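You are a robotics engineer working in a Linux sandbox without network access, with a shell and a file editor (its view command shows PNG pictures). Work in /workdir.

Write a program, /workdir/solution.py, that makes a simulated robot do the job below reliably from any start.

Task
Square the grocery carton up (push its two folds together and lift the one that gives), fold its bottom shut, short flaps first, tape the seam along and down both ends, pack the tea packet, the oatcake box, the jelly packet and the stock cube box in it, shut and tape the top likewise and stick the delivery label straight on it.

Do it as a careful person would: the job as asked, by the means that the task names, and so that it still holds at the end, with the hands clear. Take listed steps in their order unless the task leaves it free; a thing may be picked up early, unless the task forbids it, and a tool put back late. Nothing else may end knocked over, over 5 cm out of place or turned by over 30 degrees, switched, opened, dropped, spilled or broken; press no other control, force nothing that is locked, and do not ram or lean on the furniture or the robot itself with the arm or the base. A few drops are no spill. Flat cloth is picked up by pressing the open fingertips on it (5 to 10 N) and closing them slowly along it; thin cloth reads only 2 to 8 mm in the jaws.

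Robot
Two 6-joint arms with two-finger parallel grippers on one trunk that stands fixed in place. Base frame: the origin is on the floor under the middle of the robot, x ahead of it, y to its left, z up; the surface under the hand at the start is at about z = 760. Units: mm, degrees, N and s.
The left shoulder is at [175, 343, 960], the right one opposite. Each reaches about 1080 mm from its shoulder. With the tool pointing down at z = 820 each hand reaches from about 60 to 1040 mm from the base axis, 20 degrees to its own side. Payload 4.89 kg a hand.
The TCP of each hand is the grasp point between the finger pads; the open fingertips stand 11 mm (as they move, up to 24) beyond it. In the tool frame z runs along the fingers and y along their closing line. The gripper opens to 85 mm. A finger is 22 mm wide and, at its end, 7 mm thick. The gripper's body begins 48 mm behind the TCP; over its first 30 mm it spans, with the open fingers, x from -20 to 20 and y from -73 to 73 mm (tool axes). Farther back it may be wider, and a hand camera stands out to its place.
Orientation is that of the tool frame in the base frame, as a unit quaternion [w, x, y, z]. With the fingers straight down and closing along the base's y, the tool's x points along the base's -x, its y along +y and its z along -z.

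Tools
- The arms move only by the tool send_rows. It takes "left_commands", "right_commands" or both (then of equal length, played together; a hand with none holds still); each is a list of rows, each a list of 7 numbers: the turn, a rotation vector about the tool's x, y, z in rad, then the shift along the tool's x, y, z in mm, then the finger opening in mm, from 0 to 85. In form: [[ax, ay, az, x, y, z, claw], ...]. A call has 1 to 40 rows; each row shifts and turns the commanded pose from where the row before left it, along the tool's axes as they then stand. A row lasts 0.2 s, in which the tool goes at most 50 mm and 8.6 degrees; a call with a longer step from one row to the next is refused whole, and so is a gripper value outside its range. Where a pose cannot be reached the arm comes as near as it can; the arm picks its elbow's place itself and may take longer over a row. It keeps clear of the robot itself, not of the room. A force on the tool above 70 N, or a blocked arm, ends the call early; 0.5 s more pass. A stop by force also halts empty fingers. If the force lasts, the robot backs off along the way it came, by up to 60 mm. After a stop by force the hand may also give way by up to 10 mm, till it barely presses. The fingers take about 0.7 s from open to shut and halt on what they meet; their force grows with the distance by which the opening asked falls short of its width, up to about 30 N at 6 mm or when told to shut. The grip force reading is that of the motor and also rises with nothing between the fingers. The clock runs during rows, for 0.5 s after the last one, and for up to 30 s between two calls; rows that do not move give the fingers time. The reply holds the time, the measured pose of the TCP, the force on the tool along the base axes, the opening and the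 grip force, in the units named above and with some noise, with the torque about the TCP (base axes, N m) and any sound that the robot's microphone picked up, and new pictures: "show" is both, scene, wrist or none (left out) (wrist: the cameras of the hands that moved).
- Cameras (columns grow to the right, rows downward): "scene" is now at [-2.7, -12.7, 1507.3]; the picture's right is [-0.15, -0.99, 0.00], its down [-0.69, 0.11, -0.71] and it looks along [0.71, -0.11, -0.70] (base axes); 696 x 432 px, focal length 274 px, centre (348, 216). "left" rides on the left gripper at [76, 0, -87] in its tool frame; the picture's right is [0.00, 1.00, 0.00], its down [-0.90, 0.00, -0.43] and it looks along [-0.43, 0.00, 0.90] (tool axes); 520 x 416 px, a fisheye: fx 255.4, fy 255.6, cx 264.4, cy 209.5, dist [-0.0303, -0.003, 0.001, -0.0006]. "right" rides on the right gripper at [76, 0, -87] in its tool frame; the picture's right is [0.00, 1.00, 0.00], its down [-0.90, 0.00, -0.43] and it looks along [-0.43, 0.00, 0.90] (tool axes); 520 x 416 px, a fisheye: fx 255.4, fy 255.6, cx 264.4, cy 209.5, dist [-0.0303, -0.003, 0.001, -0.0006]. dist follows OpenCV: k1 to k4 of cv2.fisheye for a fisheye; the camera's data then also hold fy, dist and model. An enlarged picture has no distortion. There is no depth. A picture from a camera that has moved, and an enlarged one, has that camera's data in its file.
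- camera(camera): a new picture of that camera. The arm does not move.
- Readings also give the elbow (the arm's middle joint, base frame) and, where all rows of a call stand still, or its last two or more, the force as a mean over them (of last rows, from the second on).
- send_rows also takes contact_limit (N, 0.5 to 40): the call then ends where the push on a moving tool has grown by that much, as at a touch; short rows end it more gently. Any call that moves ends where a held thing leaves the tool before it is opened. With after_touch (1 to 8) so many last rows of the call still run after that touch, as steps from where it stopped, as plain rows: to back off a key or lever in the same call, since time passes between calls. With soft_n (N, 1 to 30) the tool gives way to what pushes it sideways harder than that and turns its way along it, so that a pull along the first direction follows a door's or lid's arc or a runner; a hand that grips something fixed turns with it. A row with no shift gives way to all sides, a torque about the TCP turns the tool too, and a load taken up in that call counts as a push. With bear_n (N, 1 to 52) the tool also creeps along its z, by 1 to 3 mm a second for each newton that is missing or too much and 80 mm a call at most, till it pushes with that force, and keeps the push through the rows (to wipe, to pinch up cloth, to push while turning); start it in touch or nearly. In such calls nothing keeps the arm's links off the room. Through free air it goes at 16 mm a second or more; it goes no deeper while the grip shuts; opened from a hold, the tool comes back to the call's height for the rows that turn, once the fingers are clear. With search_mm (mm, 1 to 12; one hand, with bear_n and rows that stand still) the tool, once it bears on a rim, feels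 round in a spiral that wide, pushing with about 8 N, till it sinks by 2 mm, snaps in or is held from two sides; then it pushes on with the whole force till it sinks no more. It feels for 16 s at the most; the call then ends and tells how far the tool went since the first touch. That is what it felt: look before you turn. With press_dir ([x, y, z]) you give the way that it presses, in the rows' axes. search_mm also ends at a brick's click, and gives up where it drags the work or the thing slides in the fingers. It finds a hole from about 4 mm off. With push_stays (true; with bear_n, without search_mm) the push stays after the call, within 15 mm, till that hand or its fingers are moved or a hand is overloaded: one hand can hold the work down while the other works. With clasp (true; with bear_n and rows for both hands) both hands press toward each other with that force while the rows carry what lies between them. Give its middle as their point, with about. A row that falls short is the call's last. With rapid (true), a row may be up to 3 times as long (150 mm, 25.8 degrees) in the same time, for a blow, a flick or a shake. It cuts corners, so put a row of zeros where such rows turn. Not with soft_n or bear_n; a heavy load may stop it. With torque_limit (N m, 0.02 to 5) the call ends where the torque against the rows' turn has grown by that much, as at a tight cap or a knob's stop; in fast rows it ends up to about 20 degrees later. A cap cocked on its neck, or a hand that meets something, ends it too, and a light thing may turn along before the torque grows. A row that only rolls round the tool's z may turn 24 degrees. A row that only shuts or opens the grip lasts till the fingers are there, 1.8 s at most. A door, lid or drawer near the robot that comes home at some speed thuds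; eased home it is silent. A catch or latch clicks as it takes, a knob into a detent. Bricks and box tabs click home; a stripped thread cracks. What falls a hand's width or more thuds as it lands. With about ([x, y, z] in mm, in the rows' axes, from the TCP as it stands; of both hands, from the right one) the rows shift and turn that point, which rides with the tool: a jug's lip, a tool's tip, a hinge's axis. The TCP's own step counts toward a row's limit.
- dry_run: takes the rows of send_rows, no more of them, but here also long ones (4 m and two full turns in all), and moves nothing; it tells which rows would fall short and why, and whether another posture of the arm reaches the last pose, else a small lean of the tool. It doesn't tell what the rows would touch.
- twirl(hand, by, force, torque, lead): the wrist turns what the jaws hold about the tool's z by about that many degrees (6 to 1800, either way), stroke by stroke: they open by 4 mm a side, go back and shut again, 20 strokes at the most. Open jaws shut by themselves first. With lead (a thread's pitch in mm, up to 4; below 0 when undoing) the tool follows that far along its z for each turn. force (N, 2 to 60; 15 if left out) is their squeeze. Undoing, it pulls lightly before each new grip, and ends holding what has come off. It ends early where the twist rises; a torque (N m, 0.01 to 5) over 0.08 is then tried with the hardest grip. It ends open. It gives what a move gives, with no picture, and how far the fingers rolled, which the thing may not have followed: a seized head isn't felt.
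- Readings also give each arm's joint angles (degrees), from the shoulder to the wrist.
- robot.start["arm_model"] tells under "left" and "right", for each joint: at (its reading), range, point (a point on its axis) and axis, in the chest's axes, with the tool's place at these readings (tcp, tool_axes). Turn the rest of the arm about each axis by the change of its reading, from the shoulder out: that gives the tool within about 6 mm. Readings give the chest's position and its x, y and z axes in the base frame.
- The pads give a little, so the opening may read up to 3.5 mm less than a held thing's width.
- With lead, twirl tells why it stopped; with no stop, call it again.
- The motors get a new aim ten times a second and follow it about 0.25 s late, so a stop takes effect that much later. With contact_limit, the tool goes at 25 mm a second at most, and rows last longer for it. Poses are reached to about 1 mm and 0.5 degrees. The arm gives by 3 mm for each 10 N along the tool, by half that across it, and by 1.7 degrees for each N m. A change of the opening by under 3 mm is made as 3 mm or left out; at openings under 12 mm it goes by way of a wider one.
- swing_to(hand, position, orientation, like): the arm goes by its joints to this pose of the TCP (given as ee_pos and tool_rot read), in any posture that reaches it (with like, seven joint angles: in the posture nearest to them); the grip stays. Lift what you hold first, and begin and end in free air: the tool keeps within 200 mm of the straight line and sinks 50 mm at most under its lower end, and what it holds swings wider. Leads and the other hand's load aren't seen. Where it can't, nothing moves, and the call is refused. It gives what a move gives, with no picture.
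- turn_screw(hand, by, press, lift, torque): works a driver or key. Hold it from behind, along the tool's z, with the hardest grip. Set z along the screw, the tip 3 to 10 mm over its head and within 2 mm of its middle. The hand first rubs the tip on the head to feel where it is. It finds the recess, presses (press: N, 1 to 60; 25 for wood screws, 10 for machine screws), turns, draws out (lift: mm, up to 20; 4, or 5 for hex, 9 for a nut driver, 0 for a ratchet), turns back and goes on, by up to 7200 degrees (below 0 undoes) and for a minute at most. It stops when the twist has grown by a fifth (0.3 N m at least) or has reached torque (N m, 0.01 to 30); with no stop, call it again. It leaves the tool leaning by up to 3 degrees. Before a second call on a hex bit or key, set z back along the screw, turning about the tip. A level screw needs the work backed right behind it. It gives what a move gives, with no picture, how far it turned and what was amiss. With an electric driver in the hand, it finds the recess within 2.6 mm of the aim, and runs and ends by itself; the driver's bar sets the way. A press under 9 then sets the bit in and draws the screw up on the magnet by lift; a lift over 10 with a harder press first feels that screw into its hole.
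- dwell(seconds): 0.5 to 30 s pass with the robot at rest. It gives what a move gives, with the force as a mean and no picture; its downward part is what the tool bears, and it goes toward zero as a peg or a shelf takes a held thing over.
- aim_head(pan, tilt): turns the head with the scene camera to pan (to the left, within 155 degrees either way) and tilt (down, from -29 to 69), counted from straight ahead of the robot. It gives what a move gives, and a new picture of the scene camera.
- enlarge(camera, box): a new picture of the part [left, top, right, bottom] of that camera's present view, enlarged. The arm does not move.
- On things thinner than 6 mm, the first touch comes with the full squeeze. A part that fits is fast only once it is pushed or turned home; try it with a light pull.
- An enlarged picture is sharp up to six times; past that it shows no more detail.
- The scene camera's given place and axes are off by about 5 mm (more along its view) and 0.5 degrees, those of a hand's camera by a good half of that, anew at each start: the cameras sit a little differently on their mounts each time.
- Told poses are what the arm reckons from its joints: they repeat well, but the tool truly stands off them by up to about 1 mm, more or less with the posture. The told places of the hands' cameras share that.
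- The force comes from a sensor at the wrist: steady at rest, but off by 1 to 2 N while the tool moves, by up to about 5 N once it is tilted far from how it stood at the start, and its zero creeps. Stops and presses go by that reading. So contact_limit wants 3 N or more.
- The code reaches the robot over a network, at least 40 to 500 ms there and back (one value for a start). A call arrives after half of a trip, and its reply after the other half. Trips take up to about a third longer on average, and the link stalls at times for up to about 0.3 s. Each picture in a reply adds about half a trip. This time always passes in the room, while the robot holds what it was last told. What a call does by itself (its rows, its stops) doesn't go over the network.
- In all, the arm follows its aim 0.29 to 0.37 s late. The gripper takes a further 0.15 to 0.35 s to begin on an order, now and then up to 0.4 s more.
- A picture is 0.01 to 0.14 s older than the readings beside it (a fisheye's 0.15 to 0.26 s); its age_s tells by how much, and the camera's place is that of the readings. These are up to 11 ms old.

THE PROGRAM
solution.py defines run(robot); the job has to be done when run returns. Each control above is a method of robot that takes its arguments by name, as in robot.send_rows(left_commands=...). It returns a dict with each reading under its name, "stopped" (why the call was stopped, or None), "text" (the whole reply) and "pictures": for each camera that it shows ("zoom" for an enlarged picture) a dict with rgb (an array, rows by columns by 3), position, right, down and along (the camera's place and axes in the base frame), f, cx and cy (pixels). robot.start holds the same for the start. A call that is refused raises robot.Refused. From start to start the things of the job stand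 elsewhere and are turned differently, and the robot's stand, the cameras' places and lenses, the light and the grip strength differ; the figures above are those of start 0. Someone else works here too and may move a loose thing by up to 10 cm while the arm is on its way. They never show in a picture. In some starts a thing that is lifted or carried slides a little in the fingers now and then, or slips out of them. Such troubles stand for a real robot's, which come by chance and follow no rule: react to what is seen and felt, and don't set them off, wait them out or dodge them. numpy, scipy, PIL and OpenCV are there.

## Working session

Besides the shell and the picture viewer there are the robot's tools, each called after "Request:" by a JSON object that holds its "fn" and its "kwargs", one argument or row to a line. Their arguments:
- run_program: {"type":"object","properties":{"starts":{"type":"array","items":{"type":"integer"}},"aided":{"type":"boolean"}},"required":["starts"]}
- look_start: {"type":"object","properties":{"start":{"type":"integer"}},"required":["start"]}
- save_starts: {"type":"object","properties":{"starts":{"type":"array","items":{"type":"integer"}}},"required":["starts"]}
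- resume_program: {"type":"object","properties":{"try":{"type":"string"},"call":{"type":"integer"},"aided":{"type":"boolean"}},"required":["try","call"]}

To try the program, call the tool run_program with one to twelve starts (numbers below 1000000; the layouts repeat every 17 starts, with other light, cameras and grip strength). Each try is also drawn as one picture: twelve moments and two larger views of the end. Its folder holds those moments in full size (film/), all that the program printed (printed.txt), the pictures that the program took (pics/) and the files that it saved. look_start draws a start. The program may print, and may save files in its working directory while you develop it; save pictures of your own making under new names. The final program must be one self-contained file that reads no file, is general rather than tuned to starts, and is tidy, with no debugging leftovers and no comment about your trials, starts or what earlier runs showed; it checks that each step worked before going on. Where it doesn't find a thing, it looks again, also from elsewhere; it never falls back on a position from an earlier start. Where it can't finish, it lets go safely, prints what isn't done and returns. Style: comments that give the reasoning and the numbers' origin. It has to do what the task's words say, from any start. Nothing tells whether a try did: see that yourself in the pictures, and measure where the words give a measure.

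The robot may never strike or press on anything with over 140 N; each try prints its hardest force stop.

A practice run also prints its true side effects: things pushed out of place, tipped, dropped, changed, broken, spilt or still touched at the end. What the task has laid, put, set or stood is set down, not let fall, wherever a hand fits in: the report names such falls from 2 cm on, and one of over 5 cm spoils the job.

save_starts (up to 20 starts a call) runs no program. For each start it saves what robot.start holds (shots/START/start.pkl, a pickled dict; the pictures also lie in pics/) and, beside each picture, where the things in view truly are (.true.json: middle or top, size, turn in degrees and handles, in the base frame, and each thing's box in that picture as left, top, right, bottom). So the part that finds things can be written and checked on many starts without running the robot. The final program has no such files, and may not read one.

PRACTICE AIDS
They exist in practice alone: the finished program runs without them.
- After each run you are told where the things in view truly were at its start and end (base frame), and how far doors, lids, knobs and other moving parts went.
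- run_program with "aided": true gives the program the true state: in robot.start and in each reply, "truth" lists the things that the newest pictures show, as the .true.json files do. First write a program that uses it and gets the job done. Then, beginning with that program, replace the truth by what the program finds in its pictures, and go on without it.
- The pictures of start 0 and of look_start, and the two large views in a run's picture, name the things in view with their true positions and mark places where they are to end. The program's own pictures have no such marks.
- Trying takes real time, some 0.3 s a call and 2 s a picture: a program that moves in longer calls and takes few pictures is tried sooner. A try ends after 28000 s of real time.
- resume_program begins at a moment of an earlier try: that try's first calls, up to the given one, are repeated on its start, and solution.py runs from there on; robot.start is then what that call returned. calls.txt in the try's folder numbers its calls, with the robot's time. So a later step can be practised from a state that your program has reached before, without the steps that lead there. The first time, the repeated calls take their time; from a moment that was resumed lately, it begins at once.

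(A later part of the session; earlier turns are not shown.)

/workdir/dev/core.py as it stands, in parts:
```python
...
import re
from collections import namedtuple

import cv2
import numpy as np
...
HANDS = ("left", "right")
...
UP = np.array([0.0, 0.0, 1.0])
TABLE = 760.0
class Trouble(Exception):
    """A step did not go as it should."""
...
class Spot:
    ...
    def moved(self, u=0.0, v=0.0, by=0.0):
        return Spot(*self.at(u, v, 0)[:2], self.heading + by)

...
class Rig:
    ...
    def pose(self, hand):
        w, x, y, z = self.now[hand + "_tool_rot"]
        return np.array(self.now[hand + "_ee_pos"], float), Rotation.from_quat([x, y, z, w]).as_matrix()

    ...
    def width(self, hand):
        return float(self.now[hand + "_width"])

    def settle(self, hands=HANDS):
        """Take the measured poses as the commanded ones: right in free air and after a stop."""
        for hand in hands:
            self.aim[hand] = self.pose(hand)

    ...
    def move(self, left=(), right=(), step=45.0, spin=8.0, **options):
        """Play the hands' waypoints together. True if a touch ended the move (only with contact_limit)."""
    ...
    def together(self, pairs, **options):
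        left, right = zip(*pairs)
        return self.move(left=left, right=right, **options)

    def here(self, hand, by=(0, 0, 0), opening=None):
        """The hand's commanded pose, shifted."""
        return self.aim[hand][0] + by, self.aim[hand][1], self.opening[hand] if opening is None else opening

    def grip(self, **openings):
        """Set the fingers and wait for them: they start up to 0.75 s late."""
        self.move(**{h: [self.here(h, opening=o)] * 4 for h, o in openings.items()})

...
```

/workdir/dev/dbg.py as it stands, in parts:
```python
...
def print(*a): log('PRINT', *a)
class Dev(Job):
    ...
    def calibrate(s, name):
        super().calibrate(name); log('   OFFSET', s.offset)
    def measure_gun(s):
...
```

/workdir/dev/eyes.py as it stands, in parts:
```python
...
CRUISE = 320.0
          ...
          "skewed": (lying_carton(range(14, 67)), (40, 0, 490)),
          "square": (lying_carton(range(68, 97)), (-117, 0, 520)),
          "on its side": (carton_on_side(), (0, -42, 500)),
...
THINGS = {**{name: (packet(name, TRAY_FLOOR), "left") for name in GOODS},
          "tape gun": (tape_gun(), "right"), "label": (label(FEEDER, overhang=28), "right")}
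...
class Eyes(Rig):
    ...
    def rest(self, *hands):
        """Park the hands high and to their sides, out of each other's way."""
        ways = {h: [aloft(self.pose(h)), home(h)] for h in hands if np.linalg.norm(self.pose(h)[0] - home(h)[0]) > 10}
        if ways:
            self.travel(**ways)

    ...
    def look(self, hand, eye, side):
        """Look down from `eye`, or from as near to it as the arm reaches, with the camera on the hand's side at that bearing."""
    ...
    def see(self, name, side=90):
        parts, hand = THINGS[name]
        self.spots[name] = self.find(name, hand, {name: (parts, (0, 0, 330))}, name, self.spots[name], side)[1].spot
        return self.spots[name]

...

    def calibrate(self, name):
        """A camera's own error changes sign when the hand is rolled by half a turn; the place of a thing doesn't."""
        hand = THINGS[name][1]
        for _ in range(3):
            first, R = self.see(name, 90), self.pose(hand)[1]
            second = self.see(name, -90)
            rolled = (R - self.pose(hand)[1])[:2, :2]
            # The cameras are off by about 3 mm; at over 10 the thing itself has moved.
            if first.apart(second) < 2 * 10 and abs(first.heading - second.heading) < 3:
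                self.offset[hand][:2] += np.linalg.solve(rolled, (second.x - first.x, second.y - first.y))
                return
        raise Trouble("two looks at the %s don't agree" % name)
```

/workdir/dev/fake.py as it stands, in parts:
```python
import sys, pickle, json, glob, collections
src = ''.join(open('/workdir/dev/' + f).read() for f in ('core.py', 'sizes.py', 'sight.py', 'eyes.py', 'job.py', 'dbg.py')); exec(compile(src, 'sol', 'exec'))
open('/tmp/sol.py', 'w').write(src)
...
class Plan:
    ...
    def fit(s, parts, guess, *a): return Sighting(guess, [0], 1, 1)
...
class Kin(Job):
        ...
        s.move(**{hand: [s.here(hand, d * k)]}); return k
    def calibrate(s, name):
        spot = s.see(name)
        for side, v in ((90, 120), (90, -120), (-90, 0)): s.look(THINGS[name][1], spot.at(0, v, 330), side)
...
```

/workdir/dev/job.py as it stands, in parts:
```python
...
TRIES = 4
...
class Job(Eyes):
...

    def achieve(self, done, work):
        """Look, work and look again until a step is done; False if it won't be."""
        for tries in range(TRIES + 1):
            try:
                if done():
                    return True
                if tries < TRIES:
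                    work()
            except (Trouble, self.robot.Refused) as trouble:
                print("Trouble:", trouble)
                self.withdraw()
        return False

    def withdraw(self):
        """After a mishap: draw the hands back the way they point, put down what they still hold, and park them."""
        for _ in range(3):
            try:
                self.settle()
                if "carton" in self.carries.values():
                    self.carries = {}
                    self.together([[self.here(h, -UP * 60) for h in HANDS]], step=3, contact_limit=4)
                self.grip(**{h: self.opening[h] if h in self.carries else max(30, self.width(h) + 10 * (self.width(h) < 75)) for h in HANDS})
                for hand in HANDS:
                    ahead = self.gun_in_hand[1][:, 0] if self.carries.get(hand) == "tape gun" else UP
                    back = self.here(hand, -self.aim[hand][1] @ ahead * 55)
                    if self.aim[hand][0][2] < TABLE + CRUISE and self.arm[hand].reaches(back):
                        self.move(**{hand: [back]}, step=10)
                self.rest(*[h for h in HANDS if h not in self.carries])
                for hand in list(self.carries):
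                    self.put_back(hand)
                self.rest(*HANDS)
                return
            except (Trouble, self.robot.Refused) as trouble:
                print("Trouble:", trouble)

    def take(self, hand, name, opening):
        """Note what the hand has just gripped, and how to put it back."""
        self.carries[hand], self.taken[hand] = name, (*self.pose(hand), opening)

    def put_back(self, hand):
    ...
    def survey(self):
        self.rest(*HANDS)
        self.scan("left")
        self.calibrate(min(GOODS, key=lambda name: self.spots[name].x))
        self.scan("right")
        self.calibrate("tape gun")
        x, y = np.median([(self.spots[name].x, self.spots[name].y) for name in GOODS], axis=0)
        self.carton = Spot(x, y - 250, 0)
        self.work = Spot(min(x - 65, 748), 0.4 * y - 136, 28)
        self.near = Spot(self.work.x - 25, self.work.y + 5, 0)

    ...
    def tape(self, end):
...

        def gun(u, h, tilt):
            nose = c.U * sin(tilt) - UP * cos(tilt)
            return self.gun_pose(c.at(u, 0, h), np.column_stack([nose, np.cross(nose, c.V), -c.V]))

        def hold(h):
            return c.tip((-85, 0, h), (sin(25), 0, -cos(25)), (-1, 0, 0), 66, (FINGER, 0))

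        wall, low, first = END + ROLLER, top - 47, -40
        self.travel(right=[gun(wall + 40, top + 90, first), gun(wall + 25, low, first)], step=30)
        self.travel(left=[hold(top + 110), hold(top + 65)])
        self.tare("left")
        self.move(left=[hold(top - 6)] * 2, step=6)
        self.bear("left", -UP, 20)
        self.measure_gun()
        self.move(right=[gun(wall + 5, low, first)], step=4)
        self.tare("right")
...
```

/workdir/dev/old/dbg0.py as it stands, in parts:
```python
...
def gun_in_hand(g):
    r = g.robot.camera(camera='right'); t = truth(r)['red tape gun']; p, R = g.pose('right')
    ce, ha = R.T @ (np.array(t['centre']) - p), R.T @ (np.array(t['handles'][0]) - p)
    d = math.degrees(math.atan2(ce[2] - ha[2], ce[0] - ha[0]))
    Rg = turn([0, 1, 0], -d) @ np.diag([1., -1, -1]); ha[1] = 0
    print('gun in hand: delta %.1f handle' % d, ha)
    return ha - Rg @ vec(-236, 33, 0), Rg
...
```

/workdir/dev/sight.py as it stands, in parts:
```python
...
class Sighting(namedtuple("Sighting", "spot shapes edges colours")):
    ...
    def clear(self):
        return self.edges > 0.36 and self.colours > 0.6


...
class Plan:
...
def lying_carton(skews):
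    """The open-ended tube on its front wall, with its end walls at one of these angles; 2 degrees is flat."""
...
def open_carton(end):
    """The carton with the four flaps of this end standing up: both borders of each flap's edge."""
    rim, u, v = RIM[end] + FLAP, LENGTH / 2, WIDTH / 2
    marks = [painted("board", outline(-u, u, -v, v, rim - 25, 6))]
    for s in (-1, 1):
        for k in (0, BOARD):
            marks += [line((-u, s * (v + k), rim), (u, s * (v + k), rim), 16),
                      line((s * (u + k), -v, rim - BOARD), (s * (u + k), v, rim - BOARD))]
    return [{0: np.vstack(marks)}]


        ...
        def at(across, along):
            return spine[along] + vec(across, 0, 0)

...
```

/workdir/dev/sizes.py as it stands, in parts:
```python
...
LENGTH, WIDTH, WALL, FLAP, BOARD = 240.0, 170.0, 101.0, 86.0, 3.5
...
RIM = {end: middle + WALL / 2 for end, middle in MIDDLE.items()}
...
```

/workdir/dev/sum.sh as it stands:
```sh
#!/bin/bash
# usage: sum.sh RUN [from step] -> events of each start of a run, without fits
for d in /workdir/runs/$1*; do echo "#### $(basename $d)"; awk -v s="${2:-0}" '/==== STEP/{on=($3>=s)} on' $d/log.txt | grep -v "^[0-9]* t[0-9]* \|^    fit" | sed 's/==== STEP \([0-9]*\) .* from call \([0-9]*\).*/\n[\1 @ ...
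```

```bash
cd /workdir/dev; sed -i 's/self.work = Spot(min(x - 65, 748), 0.4 \* y - 136, 28)/self.work = Spot(min(x - 60, 748), -42, 31)/' job.py
run(){ echo "== $1 tilt $2 layout $3"; WORK=$1 GAP=40 TILT=$2 python3 fake.py $3 | grep -v "look short\|open_tube\|knuckle-roll\|knuckle-knuckle\|knuckle-w3\|put_back\|take_gun\|^rest.*elbow" | sed 's/<<module>:133//; s/  */ /g'; }
(run 0,0,0 8 "14 0 7 9") > /tmp/a & (run 0,0,0 -8 "14 5 7 4") > /tmp/b; wait; cat /tmp/a /tmp/b
```

```text
== 0,0,0 tilt 8 layout 14 0 7 9
14 calls 390 rows 4858 work (695.5, -42.0, 31.0 deg)
0 calls 397 rows 4974 work (698.5, -42.0, 31.0 deg)
7 calls 390 rows 4902 work (748.0, -42.0, 31.0 deg)
9 calls 390 rows 4899 work (748.0, -42.0, 31.0 deg)
scan:105<survey:833 left elbow 27 [0, 7, 9, 14]
scan:105<survey:835 right elbow 27 [0, 7, 9, 14]
tape:1181 arms 29 finger-roll [0, 7, 9, 14]
see_carton:710 left elbow 27 [0]
fold_flaps:1059 right elbow 15 [7, 9]
fold_flaps:1065 right elbow 23 [7, 9]
fold_flaps:1067 right elbow 25 [7, 9]
tape:1182 arms 32 knuckle-handle [7, 9]
see_carton:710<is_packed:123 left elbow 16 [7, 9]
pack:1215<pack:124 left elbow 13 [7, 9]
touch:274<pack:1216 left elbow 14 [7, 9]
grip:269<pack:1218 left elbow 18 [7, 9]
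pack:1222<pack:124 left elbow 16 [7, 9]
stick_label:1280<stick_label:126 right elbow 24 [7, 9]
== 0,0,0 tilt -8 layout 14 5 7 4
14 calls 390 rows 4838 work (695.5, -42.0, 31.0 deg)
5 calls 397 rows 4949 work (705.5, -42.0, 31.0 deg)
7 calls 390 rows 4882 work (748.0, -42.0, 31.0 deg)
4 calls 390 rows 4863 work (706.5, -42.0, 31.0 deg)
scan:105<survey:833 left elbow 27 [4, 5, 7, 14]
scan:105<survey:835 right elbow 27 [4, 5, 7, 14]
tape:1181 arms 29 finger-roll [4, 5, 7, 14]
tape:1146 right feeder 1 w2 [14]
tape:1152 right feeder 2 w2 [14]
tare:280<tape:1153 right feeder 8 w2 [14]
bear:116<tape:1154 right feeder 10 w2 [14]
bear:116<stroke:305 right feeder 10 w2 [14]
fold_flaps:1059 right elbow 15 [7]
fold_flaps:1065 right elbow 23 [7]
fold_flaps:1067 right elbow 25 [7]
tape:1182 arms 32 knuckle-handle [7]
see_carton:710<is_packed:123 left elbow 16 [7]
pack:1215<pack:124 left elbow 25 [7]
touch:274<pack:1216 left elbow 25 [7]
grip:269<pack:1218 left elbow 28 [7]
pack:1222<pack:124 left elbow 27 [7]
stick_label:1280<stick_label:126 right elbow 24 [7]
```

```bash
cd /workdir/dev; sed -i 's/self.work = Spot(min(x - 60, 748), -42, 31)/self.work = Spot(min(x - 60, 742), -40, 30)/; s/wall, low, first = END + ROLLER, top - 47, -40/wall, low, first = END + ROLLER, top - 47, -33/' job.py
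run(){ echo "== $1 tilt $2 layout $3"; WORK=$1 GAP=40 TILT=$2 python3 fake.py $3 | grep -v "calls\|look short\|open_tube\|knuckle-roll\|knuckle-knuckle\|knuckle-w3\|put_back\|take_gun\|^rest.*elbow\|^scan\|^pack\|pack:" | sed 's/<<module>:133//; s/  */ /g'; }
(run 0,0,0 8 "14 0 7 9") > /tmp/a & (run 0,0,0 -8 "14 5 7 4") > /tmp/b; wait; cat /tmp/a /tmp/b
```

```text
== 0,0,0 tilt 8 layout 14 0 7 9
tape:1181 arms 29 finger-roll [0, 7, 9, 14]
see_carton:710 left elbow 27 [0]
tape:1182 arms 28 knuckle-handle [0, 7, 9]
fold_flaps:1059 right elbow 23 [7, 9]
see_carton:710<is_packed:123 left elbow 21 [7, 9]
== 0,0,0 tilt -8 layout 14 5 7 4
tape:1181 arms 29 finger-roll [4, 5, 7, 14]
tape:1182 arms 28 knuckle-handle [4, 5, 7]
fold_flaps:1059 right elbow 23 [7]
see_carton:710<is_packed:123 left elbow 21 [7]
```

```bash
cd /workdir/dev; python3 - <<'E'
s=open('eyes.py').read()
old=s[s.index('    def calibrate'):]
new='''    def calibrate(self, name):
        """Find the few millimetres by which a camera sits off its told place, from three looks at one thing.

        An error across the view changes sign when the hand is rolled by half a turn; one along it shows as parallax.
        """
        parts, hand = THINGS[name]
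        height = TABLE + parts[0][0][:, 2].mean()
        for _ in range(3):
            spot, rows, places = self.see(name), [], []
            for v, side in ((120, 90), (-120, 90), (0, -90)):
                plan = self.look(hand, spot.at(0, v, 330), side)
                seen = plan.fit(parts, spot, 25, 6)
                places += [seen.spot.x, seen.spot.y]
                slant = (places[-2:] - plan.eye[:2]) / (plan.eye[2] - height)
                rows.append(np.hstack([np.eye(2), -np.column_stack([np.eye(2), slant]) @ self.pose(hand)[1]]))
            (_, _, *offset), misfit, *_ = np.linalg.lstsq(np.vstack(rows), places, rcond=None)
            # The cameras are off by about 3 mm; at over 12, or if the looks don't agree, the thing itself has moved.
            if seen.clear and misfit < 3 ** 2 and np.linalg.norm(offset) < 12:
                self.offset[hand] += offset
                return
        raise Trouble("the looks at the %s don't agree" % name)
'''
s=s.replace(old,new)
s=s.replace('lying_carton(range(68, 97)), (-117, 0, 520)','lying_carton(range(68, 93)), (-180, 0, 500)')
open('eyes.py','w').write(s)
s=open('sight.py').read()
s=s.replace('rim, u, v = RIM[end] + FLAP, LENGTH / 2','rim, u, v = RIM[end] + FLAP + BOARD / 2, LENGTH / 2')
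open('sight.py','w').write(s)
s=open('job.py').read()
old=s[s.index('    def achieve'):s.index('    def take(')]
new='''    def achieve(self, done, work):
        """Look, work and look again until a step is done; False if it won't be."""
        for tries in range(TRIES + 1):
            try:
                if done():
                    return True
                if tries < TRIES:
                    work()
            except (Trouble, self.robot.Refused) as trouble:
                print("Trouble:", trouble)
                if not self.withdraw():
                    break
        return False

    def withdraw(self):
        """Let go of the carton, put back what else the hands hold, and park them; False if they can't get clear."""
        for _ in range(4):
            try:
                self.settle()
                if "carton" in self.carries.values():
                    self.carries = {}
                    self.together([[self.here(h, -UP * 60) for h in HANDS]], step=3, contact_limit=4)
                low = [h for h in HANDS if self.aim[h][0][2] < TABLE + CRUISE]
                self.grip(**{h: self.opening[h] if h in self.carries else np.clip(self.width(h) + 12, 30, 85) for h in HANDS})
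                for hand in low:
                    ahead = self.gun_in_hand[1][:, 0] if self.carries.get(hand) == "tape gun" else UP
                    # Back the way that the fingers or the gun point, as far as there is room.
                    with suppress(Trouble):
                        self.move(**{hand: [self.here(hand, -self.aim[hand][1] @ ahead * 55)]}, step=10)
                self.rest(*[h for h in HANDS if h not in self.carries])
                for hand in list(self.carries):
                    self.put_back(hand)
                self.rest(*HANDS)
                return True
            except (Trouble, self.robot.Refused) as trouble:
                print("Trouble:", trouble)
        return False

'''
s=s.replace(old,new); open('job.py','w').write(s)
s=open('core.py').read()
s=s.replace('from collections import namedtuple\n','from collections import namedtuple\nfrom contextlib import suppress\n'); open('core.py','w').write(s)
E
sed -i "s/log('   OFFSET', s.offset)/log('   OFFSET', s.offset[THINGS[name][1]])/" dbg.py
sed -i 's/s\/MOVED grocery carton/s\/MOVED \\([a-z]*\\) [a-z ]*\\(packet\\|box\\|label\\|gun\\) [^ ]* -> \/\\1>\/; s\/MOVED grocery carton/' sum.sh
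python3 fake.py 7 14 | grep -v "^scan\|^rest\|^pack\|pack:" | sed 's/<<module>:133//; s/  */ /g'; ./all.sh
```

```text
7 calls 388 rows 4848 work (742.0, -40.0, 30.0 deg)
14 calls 388 rows 4819 work (695.5, -40.0, 30.0 deg)
see_carton:711 look short flat -15 [7]
see_carton:711 look short skewed -60 [7]
fold_flaps:1072 right elbow 23 [7]
grip:270<take_gun:1135 right handle 11 knuckle [7, 14]
take_gun:1143<tape:1149 right table 8 roll [7, 14]
touch:275<put_back:839 right table -2 roll [7, 14]
see_carton:711<is_packed:123 left elbow 21 [7]
open_tube:875 right gun 5 knuckle [14]
open_tube:875 right gun2 8 knuckle [14]
touch:275<open_tube:877 right gun 1 knuckle [14]
touch:275<open_tube:877 right gun2 4 knuckle [14]
touch:275<open_tube:880 right gun 1 knuckle [14]
touch:275<open_tube:880 right gun2 5 knuckle [14]
open_tube:894 left goods 11 cam [14]
open_tube:900 left goods 11 cam [14]
take_gun:1133<tape:1149 right feeder 8 knuckle [14]
grip:270<put_back:841 right feeder 6 knuckle [14]
```

Request:
{"fn": "run_program", "kwargs": {
  "starts": [3,6,8,10,11,13,15,16],
  "aided": true
}}

```text
start 3: the program ran to its end; ended at 1445 s after 525 calls; force stops 0; side effects: none; picture: runs/048_start3/film.png
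truly, at the start (base frame, mm): tea packet middle [637.0, 320.0, 784.0], turned -89.0 degrees; grocery carton inside top [698.0, 72.0, 848.0], turned -91.0 degrees; oatcake box middle [716.0, 319.0, 784.0], turned -93.0 degrees; jelly packet middle [795.0, 318.0, 778.0], turned -90.0 degrees; stock cube box middle [874.0, 317.0, 777.0], turned -94.0 degrees; delivery label middle [739.0, -523.0, 835.0], turned -89.0 degrees; grocery carton back bottom flap middle [646.0, -97.0, 772.0], turned to 0.0 degrees (shut 90.0, open 0.0); grocery carton back wall middle [740.0, -98.0, 772.0], turned to 178.0 degrees (shut 90.0, open 0.0); red tape gun middle [758.0, -327.0, 789.0], turned -1.0 degrees; grocery carton back top flap middle [834.0, -99.0, 772.0], turned to 0.0 degrees (shut 90.0, open 0.0); grocery carton front bottom flap middle [648.0, 73.0, 762.0], turned to 0.0 degrees (shut 90.0, open 0.0); grocery carton left bottom flap middle [653.0, 108.0, 769.0], turned to 0.0 degrees (shut 90.0, open 0.0); grocery carton left wall middle [743.0, 107.0, 769.0], turned to 2.0 degrees (shut 90.0, open 0.0); grocery carton left top flap middle [833.0, 106.0, 769.0], turned to 0.0 degrees (shut 90.0, open 0.0); grocery tray middle [755.0, 318.0, 766.0], turned -91.0 degrees; label feeder middle [765.0, -523.0, 797.0], turned -89.0 degrees
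truly, at the end (base frame, mm): grocery carton middle [769.0, 3.0, 812.0], turned -61.0 degrees; delivery label middle [654.0, -64.0, 865.0], turned 30.0 degrees; label feeder middle [765.0, -523.0, 797.0], turned -89.0 degrees; red tape gun middle [757.0, -327.0, 789.0], turned 3.0 degrees; grocery tray middle [755.0, 318.0, 766.0], turned -91.0 degrees; grocery carton right top flap middle [731.0, -110.0, 859.0], turned to 89.9 degrees (shut 90.0, open 0.0); grocery carton back top flap middle [656.0, -64.0, 863.0], turned to 90.1 degrees (shut 90.0, open 0.0); grocery carton right wall middle [753.0, -148.0, 812.0], turned to 88.9 degrees (shut 90.0, open 0.0); grocery carton back wall middle [618.0, -85.0, 812.0], turned to 91.1 degrees (shut 90.0, open 0.0); grocery carton left wall middle [634.0, 65.0, 812.0], turned to 88.9 degrees (shut 90.0, open 0.0)
truly, parts that move: grocery carton back bottom flap turns from 90 (shut) to 0 (open) degrees: 0 at the start, -0.1 to 90.3 on the way, 90 at the end; grocery carton back wall turns from 90 (shut) to 0 (open) degrees: 178 at the start, 45 to 178 on the way, 91.1 at the end; grocery carton back top flap turns from 90 (shut) to 0 (open) degrees: 0 at the start, 0 to 90.3 on the way, 90.1 at the end; grocery carton front bottom flap turns from 90 (shut) to 0 (open) degrees: 0 at the start, 0 to 90.3 on the way, 90 at the end; grocery carton left bottom flap turns from 90 (shut) to 0 (open) degrees: 0 at the start, -0.4 to 96 on the way, 89.7 at the end; grocery carton left wall turns from 90 (shut) to 0 (open) degrees: 2 at the start, 2 to 135 on the way, 88.9 at the end; grocery carton left top flap turns from 90 (shut) to 0 (open) degrees: 0 at the start, 0 to 94.7 on the way, 89.9 at the end; grocery carton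 front top flap turns from 90 (shut) to 0 (open) degrees: 0 at the start, 0 to 90.3 on the way, 90.2 at the end

start 6: the program ran to its end; ended at 1429 s after 522 calls; force stops 0; side effects: none; picture: runs/048_start6/film.png
truly, at the start (base frame, mm): tea packet middle [651.0, 322.0, 784.0], turned -91.0 degrees; grocery carton inside top [698.0, 72.0, 848.0], turned -91.0 degrees; oatcake box middle [730.0, 318.0, 784.0], turned -95.0 degrees; jelly packet middle [809.0, 315.0, 778.0], turned -92.0 degrees; stock cube box middle [888.0, 311.0, 777.0], turned -96.0 degrees; delivery label middle [718.0, -482.0, 835.0], turned -85.0 degrees; grocery carton back bottom flap middle [646.0, -97.0, 772.0], turned to 0.0 degrees (shut 90.0, open 0.0); grocery carton back wall middle [740.0, -98.0, 772.0], turned to 178.0 degrees (shut 90.0, open 0.0); grocery carton back top flap middle [834.0, -99.0, 772.0], turned to 0.0 degrees (shut 90.0, open 0.0); grocery carton left bottom flap middle [653.0, 108.0, 769.0], turned to 0.0 degrees (shut 90.0, open 0.0); grocery carton front bottom flap middle [648.0, 73.0, 762.0], turned to 0.0 degrees (shut 90.0, open 0.0); red tape gun middle [758.0, -327.0, 789.0], turned -1.0 degrees; grocery carton left wall middle [743.0, 107.0, 769.0], turned to 2.0 degrees (shut 90.0, open 0.0); grocery tray middle [770.0, 317.0, 766.0], turned -93.0 degrees; grocery carton front top flap middle [836.0, 71.0, 762.0], turned to 0.0 degrees (shut 90.0, open 0.0); grocery carton left top flap middle [833.0, 106.0, 769.0], turned to 0.0 degrees (shut 90.0, open 0.0)
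truly, at the end (base frame, mm): grocery carton middle [786.0, 3.0, 812.0], turned -61.0 degrees; delivery label middle [670.0, -63.0, 865.0], turned 29.0 degrees; label feeder middle [743.0, -480.0, 797.0], turned -85.0 degrees; red tape gun middle [758.0, -326.0, 789.0], turned 3.0 degrees; grocery tray middle [770.0, 317.0, 766.0], turned -93.0 degrees; grocery carton right top flap middle [748.0, -110.0, 859.0], turned to 89.9 degrees (shut 90.0, open 0.0); grocery carton back top flap middle [673.0, -64.0, 863.0], turned to 90.1 degrees (shut 90.0, open 0.0); grocery carton back wall middle [636.0, -85.0, 812.0], turned to 91.2 degrees (shut 90.0, open 0.0); grocery carton right wall middle [770.0, -148.0, 812.0], turned to 88.8 degrees (shut 90.0, open 0.0)
truly, parts that move: grocery carton back bottom flap turns from 90 (shut) to 0 (open) degrees: 0 at the start, -0.3 to 90.3 on the way, 90 at the end; grocery carton back wall turns from 90 (shut) to 0 (open) degrees: 178 at the start, 45 to 178 on the way, 91.2 at the end; grocery carton back top flap turns from 90 (shut) to 0 (open) degrees: 0 at the start, 0 to 90.3 on the way, 90.1 at the end; grocery carton left bottom flap turns from 90 (shut) to 0 (open) degrees: 0 at the start, -0.8 to 94.7 on the way, 89.7 at the end; grocery carton front bottom flap turns from 90 (shut) to 0 (open) degrees: 0 at the start, 0 to 90.3 on the way, 90 at the end; grocery carton left wall turns from 90 (shut) to 0 (open) degrees: 2 at the start, 2 to 135 on the way, 88.8 at the end; grocery carton front top flap turns from 90 (shut) to 0 (open) degrees: 0 at the start, -0.2 to 90.3 on the way, 90.2 at the end; grocery carton left top flap turns from 90 (shut) to 0 (open) degrees: 0 at the start, 0 to 94.6 on the way,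 89.9 at the end

start 8: the program ran to its end; ended at 1584 s after 524 calls; force stops 0; side effects: none; picture: runs/048_start8/film.png
truly, at the start (base frame, mm): tea packet middle [707.0, 249.0, 784.0], turned -89.0 degrees; grocery carton inside top [768.0, 2.0, 848.0], turned -91.0 degrees; oatcake box middle [786.0, 248.0, 784.0], turned -93.0 degrees; jelly packet middle [865.0, 247.0, 778.0], turned -90.0 degrees; stock cube box middle [944.0, 246.0, 777.0], turned -94.0 degrees; delivery label middle [869.0, -570.0, 835.0], turned -86.0 degrees; grocery carton back bottom flap middle [717.0, -168.0, 772.0], turned to 0.0 degrees (shut 90.0, open 0.0); grocery tray middle [826.0, 247.0, 766.0], turned -91.0 degrees; grocery carton back wall middle [811.0, -169.0, 772.0], turned to 178.0 degrees (shut 90.0, open 0.0); grocery carton front bottom flap middle [719.0, 2.0, 762.0], turned to 0.0 degrees (shut 90.0, open 0.0); grocery carton left bottom flap middle [723.0, 37.0, 769.0], turned to 0.0 degrees (shut 90.0, open 0.0); grocery carton back top flap middle [905.0, -170.0, 772.0], turned to 0.0 degrees (shut 90.0, open 0.0); grocery carton left wall middle [813.0, 36.0, 769.0], turned to 2.0 degrees (shut 90.0, open 0.0); red tape gun middle [828.0, -397.0, 789.0], turned -1.0 degrees; grocery carton front top flap middle [907.0, 0.0, 762.0], turned to 0.0 degrees (shut 90.0, open 0.0); grocery carton left top flap middle [903.0, 35.0, 769.0], turned to 0.0 degrees (shut 90.0, open 0.0)
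truly, at the end (base frame, mm): grocery carton middle [817.0, 2.0, 812.0], turned -60.0 degrees; delivery label middle [704.0, -66.0, 865.0], turned 30.0 degrees; red tape gun middle [828.0, -400.0, 789.0], turned -1.0 degrees; grocery carton back top flap middle [706.0, -65.0, 863.0], turned to 90.1 degrees (shut 90.0, open 0.0); grocery carton right top flap middle [781.0, -111.0, 859.0], turned to 89.9 degrees (shut 90.0, open 0.0); grocery carton back wall middle [668.0, -87.0, 812.0], turned to 91.2 degrees (shut 90.0, open 0.0)
truly, parts that move: grocery carton back bottom flap turns from 90 (shut) to 0 (open) degrees: 0 at the start, -0.3 to 90.3 on the way, 90 at the end; grocery carton back wall turns from 90 (shut) to 0 (open) degrees: 178 at the start, 45 to 178 on the way, 91.2 at the end; grocery carton front bottom flap turns from 90 (shut) to 0 (open) degrees: 0 at the start, 0 to 90.3 on the way, 90 at the end; grocery carton left bottom flap turns from 90 (shut) to 0 (open) degrees: 0 at the start, -0.8 to 97 on the way, 89.7 at the end; grocery carton back top flap turns from 90 (shut) to 0 (open) degrees: 0 at the start, -0.2 to 90.3 on the way, 90.1 at the end; grocery carton left wall turns from 90 (shut) to 0 (open) degrees: 2 at the start, 2 to 135 on the way, 88.8 at the end; grocery carton front top flap turns from 90 (shut) to 0 (open) degrees: 0 at the start, 0 to 90.3 on the way, 90.2 at the end; grocery carton left top flap turns from 90 (shut) to 0 (open) degrees: 0 at the start, 0 to 97 on the way, 89.9 at the end

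start 10: the program ran to its end; ended at 1693 s after 591 calls; force stops 0; side effects: none; picture: runs/048_start10/film.png
truly, at the start (base frame, mm): grocery carton middle [747.0, 87.0, 762.0], turned -99.0 degrees; tea packet middle [637.0, 320.0, 784.0], turned -89.0 degrees; grocery carton inside top [703.0, 94.0, 848.0], turned -99.0 degrees; oatcake box middle [716.0, 319.0, 784.0], turned -93.0 degrees; jelly packet middle [795.0, 318.0, 778.0], turned -90.0 degrees; stock cube box middle [874.0, 317.0, 777.0], turned -94.0 degrees; delivery label middle [709.0, -488.0, 835.0], turned -90.0 degrees; grocery carton back bottom flap middle [628.0, -66.0, 772.0], turned to 0.0 degrees (shut 90.0, open 0.0); grocery carton back wall middle [720.0, -80.0, 772.0], turned to 178.0 degrees (shut 90.0, open 0.0); grocery tray middle [755.0, 318.0, 766.0], turned -91.0 degrees; grocery carton back top flap middle [813.0, -95.0, 772.0], turned to 0.0 degrees (shut 90.0, open 0.0); red tape gun middle [758.0, -327.0, 789.0], turned -1.0 degrees; grocery carton front bottom flap middle [654.0, 102.0, 762.0], turned to 0.0 degrees (shut 90.0, open 0.0); grocery carton left bottom flap middle [663.0, 136.0, 769.0], turned to 0.0 degrees (shut 90.0, open 0.0); grocery carton left wall middle [752.0, 122.0, 769.0], turned to 2.0 degrees (shut 90.0, open 0.0); grocery carton left top flap middle [841.0, 108.0, 769.0], turned to 0.0 degrees (shut 90.0, open 0.0)
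truly, at the end (base frame, mm): grocery carton middle [768.0, 2.0, 812.0], turned -60.0 degrees; delivery label middle [654.0, -65.0, 865.0], turned 30.0 degrees; label feeder middle [735.0, -488.0, 797.0], turned -90.0 degrees; red tape gun middle [757.0, -326.0, 789.0], turned 3.0 degrees; grocery tray middle [756.0, 322.0, 766.0], turned -91.0 degrees; grocery carton right top flap middle [732.0, -111.0, 859.0], turned to 89.9 degrees (shut 90.0, open 0.0); grocery carton back top flap middle [656.0, -65.0, 863.0], turned to 90.1 degrees (shut 90.0, open 0.0); grocery carton right wall middle [754.0, -148.0, 812.0], turned to 88.6 degrees (shut 90.0, open 0.0); grocery carton back wall middle [619.0, -87.0, 812.0], turned to 91.4 degrees (shut 90.0, open 0.0); grocery carton left wall middle [633.0, 64.0, 812.0], turned to 88.6 degrees (shut 90.0, open 0.0)
truly, parts that move: grocery carton back bottom flap turns from 90 (shut) to 0 (open) degrees: 0 at the start, -0.1 to 90.3 on the way, 90 at the end; grocery carton back wall turns from 90 (shut) to 0 (open) degrees: 178 at the start, 45 to 178 on the way, 91.4 at the end; grocery carton back top flap turns from 90 (shut) to 0 (open) degrees: 0 at the start, 0 to 90.3 on the way, 90.1 at the end; grocery carton front bottom flap turns from 90 (shut) to 0 (open) degrees: 0 at the start, 0 to 90.3 on the way, 90 at the end; grocery carton left bottom flap turns from 90 (shut) to 0 (open) degrees: 0 at the start, 0 to 96 on the way, 89.7 at the end; grocery carton left wall turns from 90 (shut) to 0 (open) degrees: 2 at the start, 2 to 135 on the way, 88.6 at the end; grocery carton left top flap turns from 90 (shut) to 0 (open) degrees: 0 at the start, 0 to 95.2 on the way, 89.9 at the end; grocery carton front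 top flap turns from 90 (shut) to 0 (open) degrees: 0 at the start, -0.3 to 90.3 on the way, 90.2 at the end

start 11: the program ran to its end; ended at 1531 s after 528 calls; force stops 0; side effects: none; picture: runs/048_start11/film.png
truly, at the start (base frame, mm): grocery carton middle [734.0, -4.0, 762.0], turned -92.0 degrees; tea packet middle [637.0, 249.0, 784.0], turned -89.0 degrees; grocery carton inside top [690.0, -2.0, 848.0], turned -92.0 degrees; oatcake box middle [716.0, 248.0, 784.0], turned -93.0 degrees; jelly packet middle [795.0, 247.0, 778.0], turned -90.0 degrees; stock cube box middle [874.0, 246.0, 777.0], turned -94.0 degrees; delivery label middle [660.0, -544.0, 835.0], turned -85.0 degrees; grocery carton back bottom flap middle [635.0, -170.0, 772.0], turned to 0.0 degrees (shut 90.0, open 0.0); grocery tray middle [755.0, 247.0, 766.0], turned -91.0 degrees; grocery carton back wall middle [729.0, -173.0, 772.0], turned to 178.0 degrees (shut 90.0, open 0.0); grocery carton front bottom flap middle [641.0, 0.0, 762.0], turned to 0.0 degrees (shut 90.0, open 0.0); grocery carton left bottom flap middle [646.0, 34.0, 769.0], turned to 0.0 degrees (shut 90.0, open 0.0); grocery carton back top flap middle [822.0, -177.0, 772.0], turned to 0.0 degrees (shut 90.0, open 0.0); grocery carton left wall middle [736.0, 31.0, 769.0], turned to 2.0 degrees (shut 90.0, open 0.0); red tape gun middle [758.0, -397.0, 789.0], turned -1.0 degrees; grocery carton front top flap middle [828.0, -7.0, 762.0], turned to 0.0 degrees (shut 90.0, open 0.0)
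truly, at the end (base frame, mm): grocery carton middle [772.0, 1.0, 812.0], turned -61.0 degrees; delivery label middle [657.0, -65.0, 865.0], turned 30.0 degrees; label feeder middle [686.0, -542.0, 797.0], turned -85.0 degrees; red tape gun middle [758.0, -399.0, 789.0], turned -1.0 degrees; grocery carton right top flap middle [734.0, -112.0, 859.0], turned to 89.9 degrees (shut 90.0, open 0.0); grocery tray middle [755.0, 247.0, 766.0], turned -91.0 degrees; grocery carton back top flap middle [659.0, -65.0, 863.0], turned to 90.1 degrees (shut 90.0, open 0.0); grocery carton right wall middle [755.0, -149.0, 812.0], turned to 88.8 degrees (shut 90.0, open 0.0); grocery carton back wall middle [621.0, -86.0, 812.0], turned to 91.2 degrees (shut 90.0, open 0.0)
truly, parts that move: grocery carton back bottom flap turns from 90 (shut) to 0 (open) degrees: 0 at the start, -0.5 to 90.3 on the way, 90 at the end; grocery carton back wall turns from 90 (shut) to 0 (open) degrees: 178 at the start, 45 to 178 on the way, 91.2 at the end; grocery carton front bottom flap turns from 90 (shut) to 0 (open) degrees: 0 at the start, 0 to 90.3 on the way, 90 at the end; grocery carton left bottom flap turns from 90 (shut) to 0 (open) degrees: 0 at the start, -0.1 to 95.5 on the way, 89.7 at the end; grocery carton back top flap turns from 90 (shut) to 0 (open) degrees: 0 at the start, 0 to 90.3 on the way, 90.1 at the end; grocery carton left wall turns from 90 (shut) to 0 (open) degrees: 2 at the start, 2 to 135 on the way, 88.8 at the end; grocery carton front top flap turns from 90 (shut) to 0 (open) degrees: 0 at the start, 0 to 90.3 on the way, 90.2 at the end; grocery carton left top flap turns from 90 (shut) to 0 (open) degrees: 0 at the start, 0 to 95.8 on the way, 89.9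 at the end

start 13: the program ran to its end; ended at 1487 s after 529 calls; force stops 0; side effects: none; picture: runs/048_start13/film.png
truly, at the start (base frame, mm): tea packet middle [652.0, 318.0, 784.0], turned -89.0 degrees; grocery carton inside top [701.0, 62.0, 848.0], turned -101.0 degrees; oatcake box middle [731.0, 317.0, 784.0], turned -93.0 degrees; jelly packet middle [810.0, 316.0, 778.0], turned -90.0 degrees; stock cube box middle [889.0, 315.0, 777.0], turned -94.0 degrees; delivery label middle [716.0, -493.0, 835.0], turned -89.0 degrees; grocery carton back bottom flap middle [621.0, -96.0, 772.0], turned to 0.0 degrees (shut 90.0, open 0.0); grocery carton back wall middle [713.0, -113.0, 772.0], turned to 178.0 degrees (shut 90.0, open 0.0); grocery tray middle [771.0, 317.0, 766.0], turned -91.0 degrees; grocery carton front bottom flap middle [653.0, 71.0, 762.0], turned to 0.0 degrees (shut 90.0, open 0.0); grocery carton left bottom flap middle [663.0, 105.0, 769.0], turned to 0.0 degrees (shut 90.0, open 0.0); grocery carton back top flap middle [805.0, -131.0, 772.0], turned to 0.0 degrees (shut 90.0, open 0.0); grocery carton left wall middle [752.0, 88.0, 769.0], turned to 2.0 degrees (shut 90.0, open 0.0); red tape gun middle [758.0, -326.0, 789.0], turned -1.0 degrees; grocery carton front top flap middle [837.0, 36.0, 762.0], turned to 0.0 degrees (shut 90.0, open 0.0)
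truly, at the end (base frame, mm): grocery carton middle [789.0, 2.0, 812.0], turned -61.0 degrees; delivery label middle [675.0, -65.0, 865.0], turned 30.0 degrees; label feeder middle [742.0, -493.0, 797.0], turned -89.0 degrees; red tape gun middle [759.0, -324.0, 789.0], turned 4.0 degrees; grocery tray middle [771.0, 317.0, 766.0], turned -91.0 degrees; grocery carton right top flap middle [752.0, -110.0, 859.0], turned to 89.9 degrees (shut 90.0, open 0.0); grocery carton back top flap middle [677.0, -64.0, 863.0], turned to 90.1 degrees (shut 90.0, open 0.0); grocery carton back wall middle [639.0, -85.0, 812.0], turned to 90.9 degrees (shut 90.0, open 0.0); grocery carton right wall middle [774.0, -148.0, 812.0], turned to 89.1 degrees (shut 90.0, open 0.0)
truly, parts that move: grocery carton back bottom flap turns from 90 (shut) to 0 (open) degrees: 0 at the start, -0.2 to 90.3 on the way, 90 at the end; grocery carton back wall turns from 90 (shut) to 0 (open) degrees: 178 at the start, 45 to 178 on the way, 90.9 at the end; grocery carton front bottom flap turns from 90 (shut) to 0 (open) degrees: 0 at the start, 0 to 90.3 on the way, 90 at the end; grocery carton left bottom flap turns from 90 (shut) to 0 (open) degrees: 0 at the start, -0.4 to 96 on the way, 89.7 at the end; grocery carton back top flap turns from 90 (shut) to 0 (open) degrees: 0 at the start, -0.1 to 90.3 on the way, 90.1 at the end; grocery carton left wall turns from 90 (shut) to 0 (open) degrees: 2 at the start, 2 to 135 on the way, 89.1 at the end; grocery carton front top flap turns from 90 (shut) to 0 (open) degrees: 0 at the start, -0.1 to 90.3 on the way, 90.2 at the end; grocery carton left top flap turns from 90 (shut) to 0 (open) degrees: 0 at the start, 0 to 95.7 on the way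, 89.9 at the end

start 15: the program ran to its end; ended at 1539 s after 516 calls; force stops 0; side effects: none; picture: runs/048_start15/film.png
truly, at the start (base frame, mm): tea packet middle [637.0, 320.0, 784.0], turned -89.0 degrees; grocery carton inside top [698.0, 72.0, 848.0], turned -91.0 degrees; oatcake box middle [716.0, 319.0, 784.0], turned -93.0 degrees; jelly packet middle [795.0, 318.0, 778.0], turned -90.0 degrees; stock cube box middle [874.0, 317.0, 777.0], turned -94.0 degrees; delivery label middle [719.0, -476.0, 835.0], turned -91.0 degrees; grocery carton back bottom flap middle [646.0, -97.0, 772.0], turned to 0.0 degrees (shut 90.0, open 0.0); grocery carton back wall middle [740.0, -98.0, 772.0], turned to 178.0 degrees (shut 90.0, open 0.0); grocery carton front bottom flap middle [648.0, 73.0, 762.0], turned to 0.0 degrees (shut 90.0, open 0.0); grocery carton left bottom flap middle [653.0, 108.0, 769.0], turned to 0.0 degrees (shut 90.0, open 0.0); grocery carton back top flap middle [834.0, -99.0, 772.0], turned to 0.0 degrees (shut 90.0, open 0.0); grocery carton left wall middle [743.0, 107.0, 769.0], turned to 2.0 degrees (shut 90.0, open 0.0); red tape gun middle [758.0, -327.0, 789.0], turned -1.0 degrees; grocery tray middle [755.0, 318.0, 766.0], turned -91.0 degrees; grocery carton front top flap middle [836.0, 71.0, 762.0], turned to 0.0 degrees (shut 90.0, open 0.0); grocery carton left top flap middle [833.0, 106.0, 769.0], turned to 0.0 degrees (shut 90.0, open 0.0)
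truly, at the end (base frame, mm): grocery carton middle [770.0, 1.0, 812.0], turned -61.0 degrees; delivery label middle [655.0, -66.0, 865.0], turned 29.0 degrees; label feeder middle [745.0, -477.0, 797.0], turned -91.0 degrees; red tape gun middle [758.0, -324.0, 789.0], turned 3.0 degrees; grocery tray middle [755.0, 318.0, 766.0], turned -91.0 degrees; grocery carton right top flap middle [733.0, -112.0, 859.0], turned to 89.9 degrees (shut 90.0, open 0.0); grocery carton back top flap middle [658.0, -66.0, 863.0], turned to 90.1 degrees (shut 90.0, open 0.0); grocery carton right wall middle [755.0, -149.0, 812.0], turned to 88.8 degrees (shut 90.0, open 0.0); grocery carton back wall middle [620.0, -87.0, 812.0], turned to 91.2 degrees (shut 90.0, open 0.0); grocery carton left wall middle [635.0, 63.0, 812.0], turned to 88.8 degrees (shut 90.0, open 0.0)
truly, parts that move: grocery carton back bottom flap turns from 90 (shut) to 0 (open) degrees: 0 at the start, -0.4 to 90.3 on the way, 90 at the end; grocery carton back wall turns from 90 (shut) to 0 (open) degrees: 178 at the start, 45 to 178 on the way, 91.2 at the end; grocery carton front bottom flap turns from 90 (shut) to 0 (open) degrees: 0 at the start, 0 to 90.3 on the way, 90 at the end; grocery carton left bottom flap turns from 90 (shut) to 0 (open) degrees: 0 at the start, -0.2 to 97.1 on the way, 89.7 at the end; grocery carton back top flap turns from 90 (shut) to 0 (open) degrees: 0 at the start, 0 to 90.3 on the way, 90.1 at the end; grocery carton left wall turns from 90 (shut) to 0 (open) degrees: 2 at the start, 2 to 135 on the way, 88.8 at the end; grocery carton front top flap turns from 90 (shut) to 0 (open) degrees: 0 at the start, 0 to 90.3 on the way, 90.2 at the end; grocery carton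 left top flap turns from 90 (shut) to 0 (open) degrees: 0 at the start, 0 to 95.6 on the way, 89.9 at the end

start 16: the program ran to its end; ended at 1620 s after 536 calls; force stops 0; side effects: none; picture: runs/048_start16/film.png
truly, at the start (base frame, mm): grocery carton middle [742.0, 72.0, 762.0], turned -91.0 degrees; tea packet middle [637.0, 320.0, 784.0], turned -89.0 degrees; grocery carton inside top [698.0, 73.0, 848.0], turned -91.0 degrees; oatcake box middle [716.0, 319.0, 784.0], turned -93.0 degrees; jelly packet middle [795.0, 318.0, 778.0], turned -90.0 degrees; stock cube box middle [874.0, 317.0, 777.0], turned -94.0 degrees; delivery label middle [719.0, -476.0, 835.0], turned -91.0 degrees; grocery carton back bottom flap middle [646.0, -97.0, 772.0], turned to 0.0 degrees (shut 90.0, open 0.0); grocery tray middle [755.0, 318.0, 766.0], turned -91.0 degrees; grocery carton left bottom flap middle [653.0, 108.0, 769.0], turned to 0.0 degrees (shut 90.0, open 0.0); grocery carton back wall middle [740.0, -98.0, 772.0], turned to 178.0 degrees (shut 90.0, open 0.0); grocery carton front bottom flap middle [648.0, 73.0, 762.0], turned to 0.0 degrees (shut 90.0, open 0.0); grocery carton left wall middle [743.0, 107.0, 769.0], turned to 2.0 degrees (shut 90.0, open 0.0); grocery carton back top flap middle [834.0, -99.0, 772.0], turned to 0.0 degrees (shut 90.0, open 0.0); red tape gun middle [758.0, -326.0, 789.0], turned -1.0 degrees
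truly, at the end (base frame, mm): grocery carton middle [774.0, 4.0, 812.0], turned -60.0 degrees; delivery label middle [660.0, -65.0, 865.0], turned 31.0 degrees; label feeder middle [745.0, -476.0, 797.0], turned -91.0 degrees; red tape gun middle [757.0, -324.0, 789.0], turned 3.0 degrees; grocery tray middle [755.0, 318.0, 766.0], turned -91.0 degrees; grocery carton right top flap middle [739.0, -109.0, 859.0], turned to 89.9 degrees (shut 90.0, open 0.0); grocery carton back top flap middle [663.0, -64.0, 863.0], turned to 90.1 degrees (shut 90.0, open 0.0); grocery carton back wall middle [626.0, -86.0, 812.0], turned to 91.2 degrees (shut 90.0, open 0.0); grocery carton right wall middle [761.0, -147.0, 812.0], turned to 88.8 degrees (shut 90.0, open 0.0); grocery carton left wall middle [639.0, 65.0, 812.0], turned to 88.8 degrees (shut 90.0, open 0.0)
truly, parts that move: grocery carton back bottom flap turns from 90 (shut) to 0 (open) degrees: 0 at the start, -0.5 to 90.3 on the way, 90 at the end; grocery carton left bottom flap turns from 90 (shut) to 0 (open) degrees: 0 at the start, -0.1 to 96.1 on the way, 89.7 at the end; grocery carton back wall turns from 90 (shut) to 0 (open) degrees: 178 at the start, 45 to 178 on the way, 91.2 at the end; grocery carton front bottom flap turns from 90 (shut) to 0 (open) degrees: 0 at the start, 0 to 90.3 on the way, 90 at the end; grocery carton left wall turns from 90 (shut) to 0 (open) degrees: 2 at the start, 2 to 135 on the way, 88.8 at the end; grocery carton back top flap turns from 90 (shut) to 0 (open) degrees: 0 at the start, 0 to 90.3 on the way, 90.1 at the end; grocery carton left top flap turns from 90 (shut) to 0 (open) degrees: 0 at the start, 0 to 95.9 on the way, 89.9 at the end; grocery carton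 front top flap turns from 90 (shut) to 0 (open) degrees: 0 at the start, 0 to 90.3 on the way, 90.2 at the end
```

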